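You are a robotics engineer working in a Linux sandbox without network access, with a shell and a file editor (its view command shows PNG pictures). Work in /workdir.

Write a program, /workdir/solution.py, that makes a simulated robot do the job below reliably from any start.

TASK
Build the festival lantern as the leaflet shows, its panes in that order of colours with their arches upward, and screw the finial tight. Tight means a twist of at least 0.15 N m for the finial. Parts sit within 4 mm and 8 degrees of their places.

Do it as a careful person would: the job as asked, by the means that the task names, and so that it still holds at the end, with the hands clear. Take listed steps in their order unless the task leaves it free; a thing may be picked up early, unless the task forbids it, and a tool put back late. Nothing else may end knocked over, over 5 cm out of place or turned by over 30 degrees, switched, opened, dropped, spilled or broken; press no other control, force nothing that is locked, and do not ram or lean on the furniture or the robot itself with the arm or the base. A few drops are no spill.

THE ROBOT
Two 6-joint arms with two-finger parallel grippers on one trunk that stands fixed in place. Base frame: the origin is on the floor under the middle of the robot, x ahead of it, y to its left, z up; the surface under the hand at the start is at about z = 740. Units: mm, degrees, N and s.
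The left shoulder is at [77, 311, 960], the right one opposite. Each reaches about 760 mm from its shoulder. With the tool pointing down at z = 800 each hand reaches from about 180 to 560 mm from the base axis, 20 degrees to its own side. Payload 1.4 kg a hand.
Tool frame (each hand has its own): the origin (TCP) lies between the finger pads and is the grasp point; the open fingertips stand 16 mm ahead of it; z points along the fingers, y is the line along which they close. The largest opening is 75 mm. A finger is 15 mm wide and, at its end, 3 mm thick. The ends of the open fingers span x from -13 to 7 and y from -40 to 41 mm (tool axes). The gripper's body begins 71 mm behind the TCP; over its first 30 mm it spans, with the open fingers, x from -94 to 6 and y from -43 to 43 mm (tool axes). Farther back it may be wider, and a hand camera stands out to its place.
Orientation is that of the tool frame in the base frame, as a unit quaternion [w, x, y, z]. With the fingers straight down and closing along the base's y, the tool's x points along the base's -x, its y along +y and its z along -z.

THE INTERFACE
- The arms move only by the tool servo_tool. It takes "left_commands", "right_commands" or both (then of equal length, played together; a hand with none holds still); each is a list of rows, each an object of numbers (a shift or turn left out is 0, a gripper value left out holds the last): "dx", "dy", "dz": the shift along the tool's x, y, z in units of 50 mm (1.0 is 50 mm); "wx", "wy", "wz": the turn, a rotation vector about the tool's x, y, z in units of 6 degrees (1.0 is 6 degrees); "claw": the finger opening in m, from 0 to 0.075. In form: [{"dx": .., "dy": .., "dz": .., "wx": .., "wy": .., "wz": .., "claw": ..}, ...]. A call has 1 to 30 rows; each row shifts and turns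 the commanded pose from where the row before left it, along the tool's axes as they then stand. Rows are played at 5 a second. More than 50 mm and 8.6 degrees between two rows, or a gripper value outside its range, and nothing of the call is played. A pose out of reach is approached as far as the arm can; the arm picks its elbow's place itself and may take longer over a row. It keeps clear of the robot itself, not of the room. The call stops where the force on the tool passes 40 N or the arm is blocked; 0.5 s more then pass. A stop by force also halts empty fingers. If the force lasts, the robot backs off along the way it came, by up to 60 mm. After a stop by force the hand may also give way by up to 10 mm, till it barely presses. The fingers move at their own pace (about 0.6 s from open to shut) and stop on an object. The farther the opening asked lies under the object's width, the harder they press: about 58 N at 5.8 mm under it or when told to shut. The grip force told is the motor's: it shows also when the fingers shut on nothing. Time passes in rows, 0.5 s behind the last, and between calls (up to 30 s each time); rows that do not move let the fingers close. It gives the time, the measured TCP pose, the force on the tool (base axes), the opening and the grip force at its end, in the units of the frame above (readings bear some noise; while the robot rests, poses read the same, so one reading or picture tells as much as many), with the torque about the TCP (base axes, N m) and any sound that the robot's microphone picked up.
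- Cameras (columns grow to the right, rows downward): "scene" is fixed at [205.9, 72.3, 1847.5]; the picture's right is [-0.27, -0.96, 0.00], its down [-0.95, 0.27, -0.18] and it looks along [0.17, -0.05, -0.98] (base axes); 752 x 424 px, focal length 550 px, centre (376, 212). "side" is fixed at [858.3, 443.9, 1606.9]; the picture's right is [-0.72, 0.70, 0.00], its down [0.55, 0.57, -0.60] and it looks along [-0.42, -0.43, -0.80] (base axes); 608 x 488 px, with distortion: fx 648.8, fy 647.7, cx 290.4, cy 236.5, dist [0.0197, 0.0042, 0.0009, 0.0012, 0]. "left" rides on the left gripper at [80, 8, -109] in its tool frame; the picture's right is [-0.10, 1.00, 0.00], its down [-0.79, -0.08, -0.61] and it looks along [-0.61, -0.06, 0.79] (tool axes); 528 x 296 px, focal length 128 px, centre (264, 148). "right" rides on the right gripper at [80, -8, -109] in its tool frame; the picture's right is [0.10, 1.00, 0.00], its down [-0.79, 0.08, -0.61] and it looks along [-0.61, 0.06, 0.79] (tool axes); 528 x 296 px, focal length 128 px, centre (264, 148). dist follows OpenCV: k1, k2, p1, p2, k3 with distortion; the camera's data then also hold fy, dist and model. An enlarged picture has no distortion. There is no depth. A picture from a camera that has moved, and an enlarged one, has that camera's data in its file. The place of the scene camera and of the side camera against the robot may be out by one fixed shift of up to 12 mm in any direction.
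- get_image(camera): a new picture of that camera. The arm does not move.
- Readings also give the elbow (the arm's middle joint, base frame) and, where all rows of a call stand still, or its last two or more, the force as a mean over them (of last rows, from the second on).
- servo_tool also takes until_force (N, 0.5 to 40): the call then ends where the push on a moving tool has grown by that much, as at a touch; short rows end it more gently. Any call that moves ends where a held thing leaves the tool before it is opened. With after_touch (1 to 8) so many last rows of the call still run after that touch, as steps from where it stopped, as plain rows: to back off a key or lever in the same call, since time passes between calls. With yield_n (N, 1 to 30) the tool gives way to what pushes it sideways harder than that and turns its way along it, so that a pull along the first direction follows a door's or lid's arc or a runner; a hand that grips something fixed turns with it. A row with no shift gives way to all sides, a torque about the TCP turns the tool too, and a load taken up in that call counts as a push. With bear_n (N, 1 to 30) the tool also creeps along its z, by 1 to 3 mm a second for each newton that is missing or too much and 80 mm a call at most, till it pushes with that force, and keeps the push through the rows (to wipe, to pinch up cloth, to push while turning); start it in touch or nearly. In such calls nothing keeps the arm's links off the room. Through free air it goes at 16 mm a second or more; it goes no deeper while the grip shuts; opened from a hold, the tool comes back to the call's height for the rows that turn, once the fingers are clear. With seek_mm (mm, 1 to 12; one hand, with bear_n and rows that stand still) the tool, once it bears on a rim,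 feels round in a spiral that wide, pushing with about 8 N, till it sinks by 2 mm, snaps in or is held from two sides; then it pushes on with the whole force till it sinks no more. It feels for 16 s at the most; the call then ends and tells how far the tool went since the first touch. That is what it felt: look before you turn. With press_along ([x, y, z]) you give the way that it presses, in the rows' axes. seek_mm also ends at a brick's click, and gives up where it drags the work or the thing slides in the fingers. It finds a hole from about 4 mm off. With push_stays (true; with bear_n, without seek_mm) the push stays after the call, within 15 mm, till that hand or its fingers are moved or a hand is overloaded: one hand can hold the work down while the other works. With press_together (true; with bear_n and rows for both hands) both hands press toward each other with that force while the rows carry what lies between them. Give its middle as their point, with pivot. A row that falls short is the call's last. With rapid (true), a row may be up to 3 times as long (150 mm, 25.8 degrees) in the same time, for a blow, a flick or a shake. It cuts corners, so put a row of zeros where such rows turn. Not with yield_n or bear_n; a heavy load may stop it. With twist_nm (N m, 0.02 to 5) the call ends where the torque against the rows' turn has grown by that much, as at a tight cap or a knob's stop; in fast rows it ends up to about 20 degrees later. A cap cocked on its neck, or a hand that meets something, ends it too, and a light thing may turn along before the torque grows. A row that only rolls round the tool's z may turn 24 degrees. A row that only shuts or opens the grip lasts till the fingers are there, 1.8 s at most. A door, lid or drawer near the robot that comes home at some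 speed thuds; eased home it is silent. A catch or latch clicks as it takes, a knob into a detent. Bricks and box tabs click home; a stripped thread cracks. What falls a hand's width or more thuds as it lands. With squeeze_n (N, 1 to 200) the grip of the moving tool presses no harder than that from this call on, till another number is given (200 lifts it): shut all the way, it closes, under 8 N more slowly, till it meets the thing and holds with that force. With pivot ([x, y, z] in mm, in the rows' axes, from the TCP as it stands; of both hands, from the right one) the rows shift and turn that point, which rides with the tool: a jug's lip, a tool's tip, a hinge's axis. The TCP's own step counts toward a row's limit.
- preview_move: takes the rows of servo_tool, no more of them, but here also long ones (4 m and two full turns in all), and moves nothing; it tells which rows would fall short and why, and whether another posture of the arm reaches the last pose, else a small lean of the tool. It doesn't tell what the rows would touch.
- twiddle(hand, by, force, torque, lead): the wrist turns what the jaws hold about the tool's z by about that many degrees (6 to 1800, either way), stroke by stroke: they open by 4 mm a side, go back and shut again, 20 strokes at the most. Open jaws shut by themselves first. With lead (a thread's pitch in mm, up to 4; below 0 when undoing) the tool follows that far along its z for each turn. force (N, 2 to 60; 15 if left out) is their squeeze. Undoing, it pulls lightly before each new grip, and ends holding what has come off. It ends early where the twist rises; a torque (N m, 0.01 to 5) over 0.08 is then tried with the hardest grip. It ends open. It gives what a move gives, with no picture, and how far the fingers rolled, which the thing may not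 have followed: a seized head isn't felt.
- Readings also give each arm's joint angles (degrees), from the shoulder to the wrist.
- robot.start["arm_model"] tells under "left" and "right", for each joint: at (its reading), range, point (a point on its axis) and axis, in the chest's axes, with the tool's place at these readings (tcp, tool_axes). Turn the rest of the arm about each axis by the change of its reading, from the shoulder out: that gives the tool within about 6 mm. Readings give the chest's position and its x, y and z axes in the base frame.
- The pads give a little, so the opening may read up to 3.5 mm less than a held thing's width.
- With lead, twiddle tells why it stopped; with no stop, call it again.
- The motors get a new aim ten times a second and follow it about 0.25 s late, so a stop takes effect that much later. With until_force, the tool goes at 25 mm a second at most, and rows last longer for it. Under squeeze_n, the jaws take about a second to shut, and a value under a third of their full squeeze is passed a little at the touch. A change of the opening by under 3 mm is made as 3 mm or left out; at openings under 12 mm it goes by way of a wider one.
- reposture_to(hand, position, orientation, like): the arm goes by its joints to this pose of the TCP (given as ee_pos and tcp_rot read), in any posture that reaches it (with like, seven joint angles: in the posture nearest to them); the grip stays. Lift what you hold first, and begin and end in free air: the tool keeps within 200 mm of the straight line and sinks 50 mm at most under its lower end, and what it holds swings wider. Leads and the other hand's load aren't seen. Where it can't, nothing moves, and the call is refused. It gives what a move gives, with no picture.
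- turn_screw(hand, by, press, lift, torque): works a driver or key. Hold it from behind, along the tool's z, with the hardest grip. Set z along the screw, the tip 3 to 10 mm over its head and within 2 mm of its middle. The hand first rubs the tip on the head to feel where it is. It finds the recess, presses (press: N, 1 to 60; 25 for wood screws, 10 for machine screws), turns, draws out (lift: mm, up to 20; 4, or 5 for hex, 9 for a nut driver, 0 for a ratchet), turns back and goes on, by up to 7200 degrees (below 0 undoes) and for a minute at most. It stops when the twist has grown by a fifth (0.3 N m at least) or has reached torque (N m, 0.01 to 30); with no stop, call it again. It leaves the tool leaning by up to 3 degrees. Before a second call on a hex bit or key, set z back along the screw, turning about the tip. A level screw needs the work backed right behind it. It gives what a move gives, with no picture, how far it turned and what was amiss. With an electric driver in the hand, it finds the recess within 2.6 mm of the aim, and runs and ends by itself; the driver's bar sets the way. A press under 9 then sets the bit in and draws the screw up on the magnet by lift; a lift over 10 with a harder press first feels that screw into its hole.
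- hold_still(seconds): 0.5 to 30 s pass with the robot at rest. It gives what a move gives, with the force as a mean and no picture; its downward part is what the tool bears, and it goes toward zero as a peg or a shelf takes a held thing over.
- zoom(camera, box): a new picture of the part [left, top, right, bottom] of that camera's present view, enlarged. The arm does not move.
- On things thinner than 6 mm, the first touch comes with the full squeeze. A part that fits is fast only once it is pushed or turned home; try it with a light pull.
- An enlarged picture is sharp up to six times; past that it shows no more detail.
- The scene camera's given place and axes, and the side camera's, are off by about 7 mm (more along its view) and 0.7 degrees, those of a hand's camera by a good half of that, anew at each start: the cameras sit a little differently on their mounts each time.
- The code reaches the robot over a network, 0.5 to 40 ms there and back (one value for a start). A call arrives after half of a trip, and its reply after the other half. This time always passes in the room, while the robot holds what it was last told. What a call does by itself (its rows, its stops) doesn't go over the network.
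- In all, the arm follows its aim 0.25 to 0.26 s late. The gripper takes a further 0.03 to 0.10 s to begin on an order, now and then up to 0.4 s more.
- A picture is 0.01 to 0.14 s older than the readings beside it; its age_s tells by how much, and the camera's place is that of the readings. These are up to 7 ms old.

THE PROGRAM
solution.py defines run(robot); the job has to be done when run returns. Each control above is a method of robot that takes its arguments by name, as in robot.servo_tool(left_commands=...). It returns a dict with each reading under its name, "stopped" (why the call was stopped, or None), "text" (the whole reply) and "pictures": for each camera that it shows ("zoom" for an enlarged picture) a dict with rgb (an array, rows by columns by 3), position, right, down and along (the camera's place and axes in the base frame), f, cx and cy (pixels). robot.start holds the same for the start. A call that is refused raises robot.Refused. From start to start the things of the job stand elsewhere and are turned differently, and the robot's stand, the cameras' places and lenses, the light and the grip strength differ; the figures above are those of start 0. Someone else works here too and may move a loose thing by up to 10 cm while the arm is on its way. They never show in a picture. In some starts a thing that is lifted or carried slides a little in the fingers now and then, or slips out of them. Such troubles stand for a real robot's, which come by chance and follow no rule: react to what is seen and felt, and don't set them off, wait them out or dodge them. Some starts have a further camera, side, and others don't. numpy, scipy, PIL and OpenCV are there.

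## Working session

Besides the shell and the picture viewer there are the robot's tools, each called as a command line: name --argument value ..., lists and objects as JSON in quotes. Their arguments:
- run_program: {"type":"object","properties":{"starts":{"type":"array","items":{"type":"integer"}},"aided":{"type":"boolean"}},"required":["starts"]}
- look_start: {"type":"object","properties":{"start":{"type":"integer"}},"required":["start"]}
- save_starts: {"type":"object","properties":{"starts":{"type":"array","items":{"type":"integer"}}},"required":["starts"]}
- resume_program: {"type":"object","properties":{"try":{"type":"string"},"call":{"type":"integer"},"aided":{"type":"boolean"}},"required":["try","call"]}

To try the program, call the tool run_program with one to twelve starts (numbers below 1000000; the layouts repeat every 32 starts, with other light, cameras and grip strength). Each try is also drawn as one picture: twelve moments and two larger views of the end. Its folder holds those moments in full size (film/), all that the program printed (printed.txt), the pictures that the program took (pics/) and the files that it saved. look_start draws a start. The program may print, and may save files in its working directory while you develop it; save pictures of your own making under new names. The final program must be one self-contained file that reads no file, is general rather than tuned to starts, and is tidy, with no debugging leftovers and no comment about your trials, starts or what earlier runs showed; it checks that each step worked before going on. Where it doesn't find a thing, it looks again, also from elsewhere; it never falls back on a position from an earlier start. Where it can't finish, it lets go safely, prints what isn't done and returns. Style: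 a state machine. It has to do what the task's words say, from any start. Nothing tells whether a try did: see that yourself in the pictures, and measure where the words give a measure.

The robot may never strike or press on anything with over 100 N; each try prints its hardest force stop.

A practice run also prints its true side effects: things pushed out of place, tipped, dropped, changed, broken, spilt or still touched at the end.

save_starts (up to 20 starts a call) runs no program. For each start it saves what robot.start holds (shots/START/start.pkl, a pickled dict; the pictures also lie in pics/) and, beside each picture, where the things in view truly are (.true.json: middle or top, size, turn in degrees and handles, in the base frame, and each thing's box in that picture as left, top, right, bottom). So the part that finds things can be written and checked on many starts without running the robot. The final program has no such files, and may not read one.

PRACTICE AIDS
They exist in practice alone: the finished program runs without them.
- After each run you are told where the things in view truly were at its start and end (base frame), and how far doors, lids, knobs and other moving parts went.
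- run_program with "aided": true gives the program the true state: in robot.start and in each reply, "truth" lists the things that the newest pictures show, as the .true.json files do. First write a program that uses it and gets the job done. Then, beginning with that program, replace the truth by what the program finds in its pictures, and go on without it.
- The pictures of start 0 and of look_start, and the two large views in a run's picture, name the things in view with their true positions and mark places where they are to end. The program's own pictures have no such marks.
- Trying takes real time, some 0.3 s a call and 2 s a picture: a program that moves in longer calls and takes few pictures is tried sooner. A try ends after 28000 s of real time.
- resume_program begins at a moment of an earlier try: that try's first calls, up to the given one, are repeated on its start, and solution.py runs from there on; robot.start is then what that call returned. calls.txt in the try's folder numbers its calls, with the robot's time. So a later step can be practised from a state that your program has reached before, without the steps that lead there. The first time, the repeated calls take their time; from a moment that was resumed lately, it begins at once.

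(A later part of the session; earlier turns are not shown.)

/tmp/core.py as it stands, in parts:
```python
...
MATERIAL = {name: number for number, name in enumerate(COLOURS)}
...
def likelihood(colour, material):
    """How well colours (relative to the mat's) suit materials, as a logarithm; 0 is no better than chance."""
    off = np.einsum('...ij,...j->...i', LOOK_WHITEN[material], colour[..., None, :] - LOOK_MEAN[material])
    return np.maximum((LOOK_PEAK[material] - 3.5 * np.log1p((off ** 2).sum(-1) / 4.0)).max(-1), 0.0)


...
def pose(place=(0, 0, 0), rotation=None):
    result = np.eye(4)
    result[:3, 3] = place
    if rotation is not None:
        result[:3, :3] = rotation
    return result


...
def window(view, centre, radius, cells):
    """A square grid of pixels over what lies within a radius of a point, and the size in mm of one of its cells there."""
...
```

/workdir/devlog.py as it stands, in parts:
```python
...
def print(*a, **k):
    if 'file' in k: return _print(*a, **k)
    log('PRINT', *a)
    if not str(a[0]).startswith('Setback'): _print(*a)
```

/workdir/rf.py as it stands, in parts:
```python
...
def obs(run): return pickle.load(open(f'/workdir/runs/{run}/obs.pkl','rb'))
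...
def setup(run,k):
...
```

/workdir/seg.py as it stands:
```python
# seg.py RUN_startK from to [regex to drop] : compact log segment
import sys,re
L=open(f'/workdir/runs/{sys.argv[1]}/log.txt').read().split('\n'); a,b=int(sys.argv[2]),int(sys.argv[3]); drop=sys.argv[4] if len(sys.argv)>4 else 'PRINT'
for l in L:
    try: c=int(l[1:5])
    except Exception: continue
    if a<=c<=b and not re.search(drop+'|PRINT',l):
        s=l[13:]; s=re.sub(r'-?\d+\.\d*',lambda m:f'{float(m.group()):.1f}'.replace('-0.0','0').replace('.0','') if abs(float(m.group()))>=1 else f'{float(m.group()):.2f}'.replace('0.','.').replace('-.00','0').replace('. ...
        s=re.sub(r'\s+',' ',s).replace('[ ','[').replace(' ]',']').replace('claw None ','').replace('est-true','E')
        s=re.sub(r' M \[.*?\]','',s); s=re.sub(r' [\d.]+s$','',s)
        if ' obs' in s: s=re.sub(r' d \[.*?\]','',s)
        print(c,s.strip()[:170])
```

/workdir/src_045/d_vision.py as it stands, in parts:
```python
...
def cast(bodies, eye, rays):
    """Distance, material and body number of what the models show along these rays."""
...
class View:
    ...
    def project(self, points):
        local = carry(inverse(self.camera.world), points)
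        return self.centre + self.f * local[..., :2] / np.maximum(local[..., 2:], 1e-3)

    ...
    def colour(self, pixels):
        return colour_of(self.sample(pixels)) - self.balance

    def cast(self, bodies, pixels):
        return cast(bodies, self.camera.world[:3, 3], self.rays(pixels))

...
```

```bash
cd /workdir; cat src/b2_colours.py | cut -c1-170 | sed -n 1,112p | grep -v "^    '" ; cat src/b2_colours.py | grep "^    '" | cut -c1-150 | head -40; cat t_find.py; cat rf.py
```

```text
# ---------------------------------------------------------------------------- colours

# Each material has two typical looks, relative to the blue mat in the same picture:
# (share, mean, deviations, correlations) of the logarithms of red / green, blue / green and green.
COLOURS = {
              (0.50, (0.150, -0.200, 0.45), (0.070, 0.090, 0.35), (-0.60, 0.00, 0.00))],
            (0.89, (-0.000, 0.001, -0.02), (0.018, 0.019, 0.13), (-0.24, -0.08, 0.07))],
              (0.96, (0.250, -0.341, 0.22), (0.021, 0.025, 0.17), (-0.46, -0.56, 0.36))],
                 (0.50, (0.140, -0.195, 0.55), (0.030, 0.035, 0.22), (-0.40, -0.36, 0.14))],
              (0.40, (0.280, -0.380, -0.30), (0.040, 0.060, 0.30), (-0.30, 0.00, 0.00))],
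             (0.46, (0.442, -0.326, -0.26), (0.077, 0.063, 0.21), (-0.90, -0.62, 0.54))],
                  (0.26, (0.395, -0.165, -1.01), (0.103, 0.072, 0.30), (-0.76, -0.48, 0.13))],
             (0.40, (0.550, -0.450, -1.40), (0.140, 0.250, 0.35), (-0.50, 0.00, 0.00))],
              (0.16, (0.059, -0.282, 0.85), (0.041, 0.191, 0.11), (-0.59, -0.08, 0.09))],
                   (0.82, (0.696, -1.190, -0.86), (0.115, 0.201, 0.29), (-0.76, -0.64, 0.44))],
             (0.76, (0.359, -0.862, -0.10), (0.069, 0.181, 0.32), (-0.80, -0.65, 0.44))],
                   (0.37, (0.200, -0.550, -0.55), (0.080, 0.170, 0.31), (-0.70, 0.00, 0.00))],
                   (0.63, (0.510, -1.510, -0.34), (0.045, 0.260, 0.39), (-0.60, -0.30, 0.00))],
              (0.94, (0.316, -0.687, 0.00), (0.035, 0.097, 0.18), (-0.55, -0.41, 0.17))],
              (0.48, (0.416, -0.835, 0.23), (0.045, 0.146, 0.26), (-0.67, -0.11, -0.52))],
              (0.44, (0.279, -0.347, -0.61), (0.054, 0.078, 0.34), (-0.89, -0.29, 0.24))],
               (0.08, (0.141, -0.183, 0.13), (0.084, 0.115, 0.34), (-0.97, 0.02, -0.07))],
            (0.71, (0.183, -0.310, 0.55), (0.019, 0.026, 0.23), (-0.48, -0.57, 0.65))],
             (0.70, (0.126, -0.181, 0.70), (0.022, 0.021, 0.13), (-0.40, -0.36, 0.14))],
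            (0.31, (0.901, -0.145, -0.56), (0.246, 0.054, 0.45), (0.11, -0.83, 0.11))],
             (0.57, (0.669, -0.000, -0.34), (0.108, 0.088, 0.21), (0.73, -0.73, -0.50))],
             (0.71, (0.028, 0.194, -0.44), (0.085, 0.128, 0.26), (-0.80, 0.39, -0.61))],
              (0.67, (-0.166, -0.448, -0.28), (0.148, 0.114, 0.21), (0.03, 0.59, 0.17))],
}
USUAL_MAT = np.array([-0.05, 0.085, 4.65])
MATERIAL = {name: number for number, name in enumerate(COLOURS)}
LOOK_SHARE, LOOK_MEAN, LOOK_DEVIATION, LOOK_CORRELATION = (
    np.array([[look[k] for look in looks] for looks in COLOURS.values()]) for k in range(4))
LOOK_SPREAD = LOOK_DEVIATION[..., None] * np.linalg.cholesky(
    np.insert(LOOK_CORRELATION, 0, 1.0, -1)[..., [[0, 1, 2], [1, 0, 3], [2, 3, 0]]])
LOOK_WHITEN = np.linalg.inv(LOOK_SPREAD)
LOOK_PEAK = np.log(LOOK_SHARE * np.linalg.det(LOOK_WHITEN)) + 2.0


def colour_of(rgb):
    """Two colour ratios and the brightness, all as logarithms."""
    logs = np.log(np.asarray(rgb, np.float32) + 6.0)
    return np.stack([logs[..., 0] - logs[..., 1], logs[..., 2] - logs[..., 1], logs[..., 1]], -1)


def mat_colour(rgb):
    """The colour of the blue mat in a picture, which serves as its white balance; None if too little shows."""
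    colour = colour_of(cv2.blur(rgb, (5, 5))[::3, ::3]).reshape(-1, 3)
    blue = colour[:, 1] - colour[:, 0]
    colour = colour[(blue > -0.02) & (blue < 0.42) & (colour[:, 1] > 0.0) & (np.abs(colour[:, 2] - 4.55) < 0.55)]
    if len(colour) < 300:
        return None
    return np.median(colour[colour[:, 2] >= np.median(colour[:, 2])], 0)


def likelihood(colour, material):
    """How well colours (relative to the mat's) suit materials, as a logarithm; 0 is no better than chance."""
    off = np.einsum('...ij,...j->...i', LOOK_WHITEN[material], colour[..., None, :] - LOOK_MEAN[material])
    return np.maximum((LOOK_PEAK[material] - 3.5 * np.log1p((off ** 2).sum(-1) / 4.0)).max(-1), 0.0)


def vote(colour, material, other):
    """From 1, where a colour speaks for a material, to -1, where it speaks for the other."""
    return np.tanh((likelihood(colour, material) - likelihood(colour, other)) / 2)


KIN = np.arange(len(COLOURS))
KIN[MATERIAL['wood side']] = MATERIAL['wood']   # a side that is turned up to the light looks like a top


def testimony(colour, material, behind):
    """As vote, for a part that may lie any way up in front of something."""
    own = np.maximum(likelihood(colour, material), likelihood(colour, KIN[material]))
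    return np.tanh((own - likelihood(colour, behind)) / 2) * (KIN[material] != KIN[behind])


def distinct_pairs():
    """Which two materials differ enough for the edge between them to show."""
    numbers = np.arange(len(COLOURS))
    typical = LOOK_MEAN[:, :, None] + 1.5 * np.r_[np.eye(3), -np.eye(3)] @ LOOK_SPREAD.swapaxes(-1, -2)
    votes = vote(typical[:, None], numbers[:, None, None, None], numbers[:, None, None])
    clarity = (votes.mean(-1) * LOOK_SHARE[:, None]).sum(-1)
    return clarity + clarity.T > 1.5


DISTINCT = distinct_pairs()
LIKE_THE_ROOM = [MATERIAL['table'], MATERIAL['bead']]   # the table ends anywhere, and the leaflet is white
DISTINCT[LIKE_THE_ROOM, MATERIAL['other']] = DISTINCT[MATERIAL['other'], LIKE_THE_ROOM] = False
    'other': [(0.50, (0.160, -0.200, -0.60), (0.150, 0.150, 0.60), (-0.60, 0.00, 0.00)),
    'mat': [(0.11, (0.004, -0.011, -0.61), (0.022, 0.024, 0.18), (-0.21, -0.11, 0.12)),
    'table': [(0.04, (0.253, -0.346, -0.51), (0.032, 0.054, 0.23), (-0.77, 0.01, 0.02)),
    'backdrop': [(0.50, (0.250, -0.341, 0.22), (0.025, 0.030, 0.25), (-0.46, -0.56, 0.36)),     # the table or the leaflet
    'board': [(0.60, (0.290, -0.400, -1.00), (0.040, 0.060, 0.30), (-0.30, 0.00, 0.00)),
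    'wood': [(0.54, (0.520, -0.418, -0.48), (0.054, 0.063, 0.21), (-0.78, 0.46, -0.21)),
    'wood side': [(0.74, (0.554, -0.344, -1.16), (0.055, 0.082, 0.23), (-0.63, -0.07, -0.24)),
    'bore': [(0.60, (0.540, -0.320, -2.10), (0.160, 0.150, 0.40), (-0.50, 0.30, -0.40)),
    'brass': [(0.84, (0.355, -0.907, 0.16), (0.046, 0.088, 0.25), (-0.82, -0.76, 0.62)),
    'brass side': [(0.18, (0.841, -1.171, -1.51), (0.163, 0.263, 0.36), (0.54, -0.76, -0.84)),
    'gilt': [(0.24, (0.408, -0.813, -0.51), (0.175, 0.174, 0.21), (-0.60, -0.21, 0.05)),
    'outer gilt': [(0.63, (0.630, -1.440, -0.62), (0.070, 0.250, 0.31), (-0.30, -0.20, 0.00)),
    'inner gilt': [(0.37, (0.570, -1.750, -0.70), (0.045, 0.270, 0.39), (-0.40, -0.30, 0.00)),
    'frame': [(0.06, (0.183, -0.413, -0.21), (0.449, 0.273, 0.44), (0.53, -0.41, 0.04)),
    'flame': [(0.52, (0.479, -0.949, -0.17), (0.018, 0.048, 0.21), (-0.23, -0.18, 0.02)),
    'stand': [(0.56, (0.293, -0.363, -0.95), (0.036, 0.054, 0.21), (-0.61, -0.16, 0.09)),
    'finger': [(0.92, (0.159, -0.178, -0.79), (0.032, 0.044, 0.19), (-0.55, -0.09, -0.11)),
    'wax': [(0.29, (0.210, -0.342, -0.11), (0.020, 0.027, 0.24), (-0.38, -0.19, 0.17)),
    'bead': [(0.30, (0.146, -0.193, 0.21), (0.027, 0.044, 0.26), (-0.73, -0.04, -0.10)),
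    'red': [(0.69, (1.286, -0.098, -0.77), (0.143, 0.052, 0.19), (0.68, -0.72, -0.46)),
    'pink': [(0.43, (0.608, 0.074, -0.39), (0.117, 0.071, 0.19), (0.76, -0.42, -0.31)),
    'blue': [(0.29, (-0.161, 0.447, -0.79), (0.139, 0.112, 0.18), (-0.87, 0.22, -0.24)),
    'green': [(0.33, (-0.545, -0.625, -0.46), (0.298, 0.103, 0.13), (0.36, 0.14, 0.30)),
from dev import *
def truth(n):
    d={}
    for cam in ('scene','side','left','right'):
        for t in json.load(open(f'shots/{n%32}/pics/000_{cam}.true.json'))['things']: d[t['name'].split()[-1]]=np.array(t['centre'])-origin(n)
    return d
S=pickle.load(open('s006.pkl','rb'))
def one(n):
    d=f'runs/006_start{n}/pics/'; P=[loadpic(d+f) for f in('004_scene.png','006_zoom.png','007_zoom.png','008_zoom.png')]; t=time.time()
    cam=Body('cam',T=S[n][0]); bal=S[n][1]; vs=[View(p,cam,bal) for p in P]; scene=stocked(); old=dict(S[n][2])
    L=Room(pose(origin(n)),S[n][3]).leaflet; scene.append(L); out=f'{n} '; tr=truth(n)
    for k in('dome','ring','candle','holder','bead','finial'):
        p=Part(k); t=time.time(); ok=find_part(vs[1:],p,scene)
        if ok:
            scene.append(p)
            out+=f'{k} {norm(p.centre-tr.get(k,carry(old[k],p.middle))):.0f} t{angle_between(p.T[:3,2],UP):.0f}/{angle_between(old[k][:3,2],UP):.0f}{"P"*p.perched} {time.time()-t:.0f}s; '
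        else: out+=k+' MISSING; '
    ims=[]
    for p in scene[17:]:
        v=min(vs[1:],key=lambda v:np.abs((v.project(p.centre)-v.size/2)/v.size).max()); c=v.project(p.centre); s=50/(p.radius*v.f/norm(p.centre-cam.T[:3,3]))
        ims.append(cv2.getRectSubPix(overlay(v,scene,s,only=[p],spacing=2/s),(120,120),tuple(map(float,(c+.5)*s))))
    return out,ims+[ims[0]*0]*(6-len(ims))
if __name__=='__main__':
    from multiprocessing import Pool
    N=[32,33,34,35,38,39,40,41]; R=Pool(2).map(one,N); print('\n'.join(r[0] for r in R)); sheet(sum([r[1] for r in R],[]),12,'v/a.png')
from dev import *
# replay of FIND entries
@functools.cache
def obs(run): return pickle.load(open(f'/workdir/runs/{run}/obs.pkl','rb'))
def entry(run,call,kind=None):
    O=obs(run); return next(k for k,o in enumerate(O) if o['n']==-1 and o['call']==call and (kind is None or o['find']==kind))
def setup(run,k):
    O=obs(run); o=O[k]; F=fixtures(); F[2].T=o['base']
    leaf=Body('leaflet', [Hull(np.r_[LEAFLET, LEAFLET * [0, 1, 0] + [150, 0, 0]], 'other')], o['leaf'])
    others=F+[leaf]+[Part(n,T.copy()) for n,T in o['parts']]; p=Part(o['name'],o['T0'].copy()); pm=picmap(run); n=len(o['cams'])
    if o['find']=='find_near':
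        prev=[q for q in O[:k] if q['n']>0][-n:]; fs=[pm[q['call']-len(q['cams'])+2] for q in prev]
    else: fs=[pm[c] for c in sorted(c for c in pm if c<=o['call'])[-n:]]
    vs=[View(loadpic(f),Body('c',T=T.copy()),b) for f,T,b in zip(fs,o['camT'],o['bals'])]
    return o,vs,p,others
def desc(p): return f'c{p.centre.round(1)} ax{p.T[:3,2].round(2)}'
if __name__=='__main__':
    run=sys.argv[1]; o,vs,p,others=setup(run,entry(run,int(sys.argv[2]),'find_near')); ims=[]
    print('run gave',o['ok'],carry(o['T'],p.middle),o['T'][:3,2])
    c=likely_poses(vs,p,others,p.centre,22,[p.T]); C=[v.camera.T.copy() for v in vs]
    for s,T in [(0,p.T)]+c:
        p.T=T; a=desc(p); sc,p.T,per=settle(vs,p,others,vs[1:]); m=Match(vs,others+[p],{p:[.01]*6},[4],[p],3.0)
        print(f'{s:.0f}',a,'->',desc(p),f'{sc:.0f}',per,'ev',np.round(evidence(vs,p,others,110)),'sup',np.round(m.support(p,2),2),f'h{p.height_over_ground(p.T):.1f}')
        ims+= [overlay(v,others+[p],1,only=[p]) for v in vs]
    sheet(ims,len(vs)*(2 if len(vs)==1 else 1),'v/a.png')
```

```bash
cd /workdir; export OMP_NUM_THREADS=1 OPENBLAS_NUM_THREADS=1; cat > t_surv.py <<'EOF'
# survey finds of a run, replayed: colours of mat / table / bead
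from rf import *
np.set_printoptions(precision=3,suppress=True,linewidth=200)
for run in sorted(glob.glob('runs/04[35]_start*'),key=lambda r:int(r.split('start')[1])):
    run=run[5:]; O=obs(run); k=next(k for k,o in enumerate(O) if o['n']==-1 and o['name']=='bead')
    o,vs,p,others=setup(run,k); v=vs[2]; res=[x['ok'] for x in O[:6]]
    tab=np.median(v.colour(v.project(np.mgrid[-100:100:10,-520:-470:10,-9:-8].reshape(3,-1).T)[None])[0],0)
    mat=np.median(v.colour(v.project(np.mgrid[-180:100:10,-400:-100:10,0:1].reshape(3,-1).T)[None])[0],0)
    p.T=o['T'] if o['ok'] else pose((-55,-447,-9))
    px,_=window(v,p.centre,p.radius,20); px=px.reshape(-1,2); d=v.cast([p],px)[0]; c=np.median(v.colour(px[np.isfinite(d)][None])[0],0)
    print(run[9:],''.join('.X'[not r] for r in res),'bal',v.balance,'mat',mat,'table',tab,'bead',c,likelihood(c,MATERIAL['bead']).round(1),likelihood(c,MATERIAL['table']).round(1))
EOF
python3 t_surv.py 2>&1 | tail -25; sed -n 1,60p src/d_vision.py
```

```text
64 ...... bal [0.    0.056 4.625] mat [ 0.001 -0.003  0.037] table [ 0.261 -0.354  0.215] bead [ 0.123 -0.189  0.772] 11.1 2.4
65 ...... bal [-0.01   0.063  4.7  ] mat [-0.005  0.001 -0.027] table [ 0.252 -0.346  0.182] bead [ 0.112 -0.185  0.696] 11.0 2.0
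66 ...... bal [-0.058  0.061  4.522] mat [-0.006 -0.     0.039] table [ 0.263 -0.35   0.162] bead [ 0.117 -0.176  0.851] 10.5 2.0
67 ...... bal [-0.05   0.1    4.605] mat [-0.001 -0.001 -0.041] table [ 0.263 -0.346  0.121] bead [ 0.143 -0.195  0.657] 10.9 3.0
68 ...... bal [-0.098  0.123  4.575] mat [-0.004  0.001 -0.044] table [ 0.266 -0.353  0.128] bead [ 0.137 -0.187  0.692] 11.3 2.7
69 ...... bal [-0.086  0.095  4.682] mat [ 0.    -0.004 -0.044] table [ 0.261 -0.349  0.143] bead [ 0.145 -0.199  0.66 ] 10.7 3.2
70 ...... bal [-0.012  0.091  4.454] mat [-0.006  0.    -0.047] table [ 0.26  -0.358  0.11 ] bead [ 0.128 -0.195  0.693] 11.1 2.6
71 ...... bal [-0.06   0.086  4.477] mat [-0.003  0.001 -0.009] table [ 0.263 -0.353  0.177] bead [-0.009  0.007  0.061] 1.4 0.0
72 ...... bal [-0.01   0.038  4.635] mat [ 0.002 -0.004 -0.003] table [ 0.26  -0.348  0.2  ] bead [ 0.139 -0.194  0.712] 11.0 2.9
73 ...... bal [-0.04   0.051  4.605] mat [ 0.001 -0.     0.024] table [ 0.26  -0.35   0.235] bead [ 0.133 -0.18   0.706] 11.4 2.4
74 ...... bal [-0.071  0.104  4.595] mat [-0.007  0.004 -0.019] table [ 0.255 -0.344  0.182] bead [ 0.139 -0.196  0.533] 10.1 2.8
75 ...... bal [-0.065  0.121  4.543] mat [-0.005  0.005  0.011] table [ 0.258 -0.344  0.182] bead [ 0.127 -0.182  0.742] 11.4 2.4
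96 ....X. bal [-0.059  0.091  4.673] mat [-0.001  0.001 -0.038] table [ 0.262 -0.35   0.136] bead [ 1.164 -0.142 -0.671] 0.0 0.0
97 ...... bal [0.    0.044 4.533] mat [-0.005  0.002  0.024] table [ 0.252 -0.341  0.235] bead [ 0.12  -0.179  0.763] 11.3 2.1
98 ...... bal [-0.032  0.072  4.564] mat [-0.006  0.001 -0.012] table [ 0.262 -0.349  0.113] bead [ 0.108 -0.176  0.791] 10.8 1.8
99 ...X.. bal [-0.009  0.058  4.691] mat [ 0.001 -0.001 -0.022] table [ 0.263 -0.345  0.139] bead [ 0.131 -0.19   0.684] 11.4 2.6
100 ...... bal [-0.01   0.069  4.605] mat [-0.001  0.     0.011] table [ 0.262 -0.352  0.183] bead [ 0.12  -0.181  0.771] 11.3 2.2
101 ...... bal [-0.042  0.063  4.522] mat [ 0.002  0.    -0.052] table [ 0.263 -0.351  0.137] bead [ 0.143 -0.192  0.657] 11.0 3.0
102 ....X. bal [-0.029  0.047  4.682] mat [-0.006  0.001 -0.015] table [ 0.258 -0.345  0.129] bead [ 0.259 -0.352  0.182] 3.3 11.4
103 ...... bal [-0.115  0.103  4.625] mat [-0.001  0.     0.021] table [ 0.257 -0.351  0.206] bead [ 0.11  -0.17   0.824] 10.6 1.7
104 ....XX bal [-0.05   0.085  4.65 ] mat [ 0.133 -0.109 -0.057] table [ 0.388 -0.456  0.143] bead [ 0.378 -0.438  0.092] 0.0 2.5
105 ...... bal [-0.022  0.065  4.554] mat [ 0.003 -0.005 -0.018] table [ 0.262 -0.353  0.198] bead [ 0.136 -0.189  0.663] 11.3 2.7
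106 ...... bal [-0.032  0.087  4.564] mat [-0.006  0.002 -0.011] table [ 0.256 -0.348  0.19 ] bead [ 0.134 -0.192  0.521] 10.0 2.5
107 ...... bal [-0.071  0.08   4.615] mat [-0.006  0.003 -0.012] table [ 0.259 -0.344  0.154] bead [ 0.127 -0.183  0.757] 11.3 2.4

# ---------------------------------------------------------------------------- matching models to pictures

def cast(bodies, eye, rays):
    """Distance, material and body number of what the models show along these rays."""
    depth, material, owner = np.full(len(rays), np.inf), np.zeros(len(rays), int), np.full(len(rays), -1)
    for number, body in enumerate(bodies):
        T = body.world
        local_eye, local_rays = (eye - T[:3, 3]) @ T[:3, :3], rays @ T[:3, :3]
        for solid in body.solids:
            to_middle = solid.middle - local_eye
            beyond = to_middle @ to_middle - solid.reach ** 2
            i = np.flatnonzero(local_rays @ to_middle > (math.sqrt(beyond) if beyond > 0 else -np.inf))
            if len(i):
                t, face = solid.hit(local_eye, local_rays[i])
                nearer = t < depth[i]
                i = i[nearer]
                depth[i], material[i], owner[i] = t[nearer], face[nearer], number
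    return depth, material, owner


class View:
    """A picture, and the body that stands for its camera (x right, y down, z along the view)."""

    def __init__(self, picture, camera, balance):
        self.rgb, self.camera, self.balance = picture['rgb'], camera, balance
        self.f, self.centre = float(picture['f']), np.array([picture['cx'], picture['cy']], float) - 0.5
        self.size = np.array(self.rgb.shape[1::-1])
        self.smooth = cv2.GaussianBlur(self.rgb.astype(np.float32), (0, 0), 0.6)

    def project(self, points):
        local = carry(inverse(self.camera.world), points)
        return self.centre + self.f * local[..., :2] / np.maximum(local[..., 2:], 1e-3)

    def rays(self, pixels):
        flat = (np.asarray(pixels, float) - self.centre) / self.f
        return unit(np.concatenate([flat, np.ones_like(flat[..., :1])], -1)) @ self.camera.world[:3, :3].T

    def on_level(self, pixels, z):
        """The points at height z that show at these pixels."""
        eye, rays = self.camera.world[:3, 3], self.rays(pixels)
        return eye + rays * ((z - eye[2]) / np.minimum(rays[..., 2:], -1e-6))

    def inside(self, pixels, border=0.0):
        return ((pixels >= border) & (pixels <= self.size - 1 - border)).all(-1)

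    def sample(self, pixels):
        pixels = pixels.astype(np.float32)
        return cv2.remap(self.smooth, pixels[..., 0], pixels[..., 1], cv2.INTER_LINEAR, borderMode=cv2.BORDER_REPLICATE)

    def colour(self, pixels):
        return colour_of(self.sample(pixels)) - self.balance

    def cast(self, bodies, pixels):
        return cast(bodies, self.camera.world[:3, 3], self.rays(pixels))

    def kept(self):
        """This view, with a camera that stays where the picture was taken."""
        view = copy.copy(self)
        view.camera = Body('camera', T=self.camera.world)
```

```bash
cd /workdir; grep "take " runs/045_start99/log.txt | sed -n 9p | sed 's/  */ /g' | cut -c1-200; python3 seg.py 045_start99 516 545 'obs|FIND' | cut -c1-150 | head -30; echo; python3 seg.py 045_start96 380 1200 'obs|moved \[|play' | cut -c1-170 | head -90
```

```text
[ 496 500.1] take l at [-25. 352. 0.] tilt35 w4 c4.9 q[ -8. 55. 59. 61. 125. 81.] | put l at [58. -0. 16.] tilt39 w4 c24.3 q[ 19. 55. 61. 36. 62. -69.]
518 green [79 -1.3 33.8] ax[-18.4 2.5] | E [-.75 -.42 .44] tilt 18 moved [.09 3.7 -1.9 2.6 .23 .03] sup 65/.79
520 STATE fit green sb0 rt1423
521 play l n4 tcp [47.8 -2 123] err [.68 -.31 .74] .14 F [-2.1 .70 .40] gap 3 g27.5
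524 green [76.3 .30 35.1] ax[-17.9 .21] | E [-.11 -.54 .90] tilt 18 moved [-.01 -.04 -.29 .01 .04 .01] sup 67/.84
525 play l n6 tcp [28.3 -3.2 118.7] err [-.62 -1.2 -1.8] .53 F [1.7 -1.2 .20] gap 3 g27.3
528 green [56.3 .30 29.5] ax[-17.4 -.14] | E [-.80 .20 .51] tilt 17 moved [.16 -.24 .03 -.16 -.14 -.08] sup 87/.83
529 play l n2 tcp [28.7 -3 118.4] err [-.82 -1.1 -.77] .10 F [-.80 .50 -.60] gap 3 g27.5
532 green [56.7 .03 30.2] ax[-17.4 -.05] | E [-.35 -.01 .18] tilt 18 moved [.08 .01 -.06 .09 -.07 -.08] sup 83/.77
533 play l n6 claw 0 {'squeeze_n': 3} tcp [30.1 -3.5 120.6] err [.45 -1.7 1.2] .23 F [-.30 .90 -.10] gap 3.4 g6.1
534 play l n4 tcp [30.5 -1.8 113.6] err [.06 -.27 1.1] .44 F [-.10 -.70 0] gap 3.4 g6.4
537 green [57.9 -.30 25.6] ax[-17.4 -.11] | E [-.15 -.38 .54] tilt 17 moved [-.04 -.03 0 -.03 .02 .01] sup 76/.81
538 play l n8 tcp [49.8 -2.9 111.5] err [-5.3 -.99 -2.5] 1.8 F [.50 -1.3 .60] gap 5.4 g6.8
538 SETBACK fit the left arm cannot reach there
538 STATE recover green sb1 rt1476
539 STATE search green sb1 rt1489
540 STOPPED stopped in row 5 (left hand): the held thing left the tool; the commanded pose is now the measured one
540 TEXT heard: thud, thud, thud, thud
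540 play l n40 tcp [51.2 -2.8 150.9] err [428.2 -431.6 -96.8] 152.8 F [.10 -.60 1.2] gap 0 g29.6
540 SETBACK search the left arm was stopped: stopped in row 5 (left hand): the held thing left the tool; the commanded pose is now the measured one
540 STATE recover green sb2 rt1500
540 STATE examine green sb2 rt1500
541 play l n11 tcp [48.1 7.3 177.8] err [-.47 -.52 -1.4] .21 F [.50 -.40 -.10] gap 0 g30.2
544 DOUBTFUL ['pillar [61.9 -35.6 16] ax[-.16 0] | E [-.28 -65.6 .03] tilt 0', 'pillar [5.3 -69.3 16] ax[-.05 -.03] | E [24.2 -43.4 37] tilt 90', 'pil
545 play l n11 tcp [48.7 -7.3 177.7] err [.18 -.48 1.4] .30 F [-.50 .20 -.80] gap 0 g30.3

384 STATE check pillar sb0 rt1111
390 DOUBTFUL ['pillar [56.9 -33.4 16] ax[-.02 .02] | E [.90 -17.3 -4] tilt 22', 'pillar [-.44 -66.3 15.9] ax[-.04 -.02] | E [57.5 -32.4 -.05] tilt 0', 'pillar [57 32.4 16
390 STATE choose pillar sb0 rt1118
390 STATE examine pillar sb0 rt1119
398 FIND find_near True pillar [58.1 -35 22.6] ax[-1.3 21.3] | E [.90 .66 -1.2] tilt 22 z.93 perched True moved 18.2
398 STATE choose pillar sb0 rt1131
398 STATE examine pillar sb0 rt1131
406 FIND find_near False pillar [-.30 -66.4 15.9] ax[-.04 -.03] | E [57.7 -32.4 -.05] tilt 0 z1 perched False moved 0
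406 STATE search pillar sb1 rt1153
414 FIND find_part True pillar [-27.4 -91.9 7.2] ax[-34 -46.1] | E [.13 .44 -.80] tilt 90 z0 perched False moved 109
414 STATE examine pillar sb1 rt1174
420 FIND find_near True pillar [-27.3 -91.2 7.8] ax[-33.8 -46.3] | E [.44 1 -.24] tilt 90 z0 perched False moved .90
420 STATE choose pillar sb1 rt1193
420 STATE examine pillar sb1 rt1193
426 FIND find_near True pillar [58.2 33.6 23] ax[-11.8 -19.1] | E [.34 -.13 -.20] tilt 23 z.92 perched True moved 19
426 STATE choose pillar sb1 rt1207
426 STATE plan pillar sb1 rt1207
426 take r at [58 -35 23] tilt20 w14.4 c5 q[17 57 66 53 70 106] | put r at [57 -34 16] tilt42 w14.4 c5.9 q[11 58 79 36 49 104]
426 STATE fetch pillar sb1 rt1210
435 SETBACK fetch the pillar is not where it was
435 STATE recover pillar sb2 rt1233
435 STATE examine pillar sb2 rt1233
439 DOUBTFUL ['pillar [58.2 33.6 23] ax[-11.8 -19.1] | E [22.3 9.9 30.8] tilt 110']
442 FIND find_near True pillar [55.1 38.9 38.7] ax[-26.6 -49.9] | E [.56 .71 1] tilt 99 z-.16 perched True moved 49.9
442 STATE choose pillar sb2 rt1263
442 STATE examine pillar sb2 rt1263
448 FIND find_near True pillar [40.9 -40.6 60.2] ax[-17.4 50.8] | E [-.25 .33 .62] tilt 110 z-.35 perched True moved 38.9
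448 STATE choose pillar sb2 rt1278
448 STATE plan pillar sb2 rt1278
448 take r at [55 39 39] tilt30 w9 c13.4 q[30 59 62 37 70 -27] | put r at [-104 -513 -2] tilt20 w9 c1.9 q[-43 38 109 28 72 -72]
448 STATE fetch pillar sb2 rt1307
475 SETBACK fetch the fingers have missed the pillar
475 STATE recover pillar sb3 rt1419
475 STATE examine pillar sb3 rt1419
481 FIND find_near True pillar [48.4 42.2 36.7] ax[-22.7 -52] | E [.41 .03 .47] tilt 98 z-.14 perched True moved 5.3
481 STATE choose pillar sb3 rt1437
481 STATE plan pillar sb3 rt1437
481 take r at [48 42 37] tilt42 w9 c20.5 q[30 48 89 7 67 -29] | put r at [-104 -513 -2] tilt34 w9 c2.3 q[-49 37 113 23 57 -77]
481 STATE fetch pillar sb3 rt1454
508 SETBACK fetch the fingers have missed the pillar
508 STATE recover pillar sb4 rt1561
508 STATE examine pillar sb4 rt1561
514 FIND find_near True pillar [53 44.3 37.7] ax[-23.3 -51.6] | E [-.56 -1.4 .56] tilt 99 z-.15 perched True moved 4.2
514 STATE choose pillar sb4 rt1585
514 STATE plan pillar sb4 rt1585
514 take r at [53 44 38] tilt31 w9 c18.8 q[36 51 79 19 86 -30] | put r at [-104 -513 -2] tilt20 w9 c1.9 q[-42 38 109 28 72 -72]
514 STATE fetch pillar sb4 rt1608
541 SETBACK fetch the fingers have missed the pillar
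541 STATE recover pillar sb5 rt1713
541 STATE examine pillar sb5 rt1713
547 FIND find_near True pillar [51.7 48 37.1] ax[-21.5 -52.4] | E [-.18 -.50 -.05] tilt 99 z-.15 perched True moved 2.6
547 STATE choose pillar sb5 rt1732
547 STATE plan pillar sb5 rt1732
547 take r at [52 48 37] tilt43 w9 c22.7 q[31 47 91 3 70 -30] | put r at [-104 -513 -2] tilt34 w9 c2.3 q[-49 38 113 23 58 -77]
547 STATE fetch pillar sb5 rt1749
574 SETBACK fetch the fingers have missed the pillar
574 STATE recover pillar sb6 rt1853
574 STATE examine pillar sb6 rt1853
577 DOUBTFUL ['pillar [-53 -11.9 16] ax[-.02 -.04] | E [-84 -47 31] tilt 113']
580 FIND find_near True pillar [54.6 -10 57.9] ax[-26 46.4] | E [-.47 -2 .29] tilt 113 z-.37 perched True moved 34.6
580 STATE choose pillar sb6 rt1877
580 STATE examine pillar sb6 rt1877
586 FIND find_near False pillar [-52.9 -10.5 16] ax[-.02 -.04] | E [-84 -45.6 31] tilt 113 z1 perched False moved 0
586 STATE search pillar sb7 rt1895
594 FIND find_part True pillar [-108.6 -66 11.1] ax[-53.7 -19.8] | E [-.28 .69 1.1] tilt 90 z-.04 perched True moved 141.8
594 STATE examine pillar sb7 rt1912
600 FIND find_near True pillar [-108.7 -68.3 6.1] ax[-53.9 -19.3] | E [-.54 -1.2 -.95] tilt 90 z.02 perched True moved 2.8
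600 STATE choose pillar sb7 rt1930
600 STATE plan pillar sb7 rt1930
600 take l at [55 -10 58] tilt60 w9 c18.9 q[23 56 79 5 41 -15] | put l at [-103 -6 7] tilt34 w9 c1.5 q[46 36 116 -4 82 -11]
600 STATE fetch pillar sb7 rt1947
622 STATE carry pillar sb7 rt2018
625 STATE fit pillar sb7 rt2028
629 STATE release pillar sb7 rt2038
631 STATE check pillar sb7 rt2047
631 STATE examine pillar sb7.5 rt2047
637 FIND find_near True pillar [-148.9 82.4 8.3] ax[28.6 -49.6] | E [1.6 -5.5 .06] tilt 90 z-.01 perched False moved 8.5
637 STATE choose pillar sb7.5 rt2059
637 STATE plan pillar sb7.5 rt2059
637 take r at [-149 82 8] tilt34 w14.4 c4.2 q[36 41 105 29 55 -83] | put r at [61 -20 16] tilt56 w14.4 c5.4 q[10 63 69 44 34 97]
637 STATE fetch pillar sb7.5 rt2065
647 SETBACK fetch the right arm was stopped: it has touched something
647 STATE recover pillar sb8.5 rt2099
647 STATE examine pillar sb8.5 rt2099
650 DOUBTFUL ['pillar [40.9 -40.6 60.2] ax[-17.4 50.8] | E [-16.2 -9.7 12.6] tilt 99']
653 FIND find_near True pillar [-114 -14.8 7.9] ax[-28.9 49.5] | E [-.74 -2 .84] tilt 90 z0 perched False moved 18.8
653 STATE choose pillar sb8.5 rt2117
653 STATE examine pillar sb8.5 rt2117
659 FIND find_near True pillar [64.5 61.8 38.1] ax[-25.3 -50.6] | E [.03 -1 .63] tilt 99 z-.16 perched True moved 22
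659 STATE choose pillar sb8.5 rt2133
```

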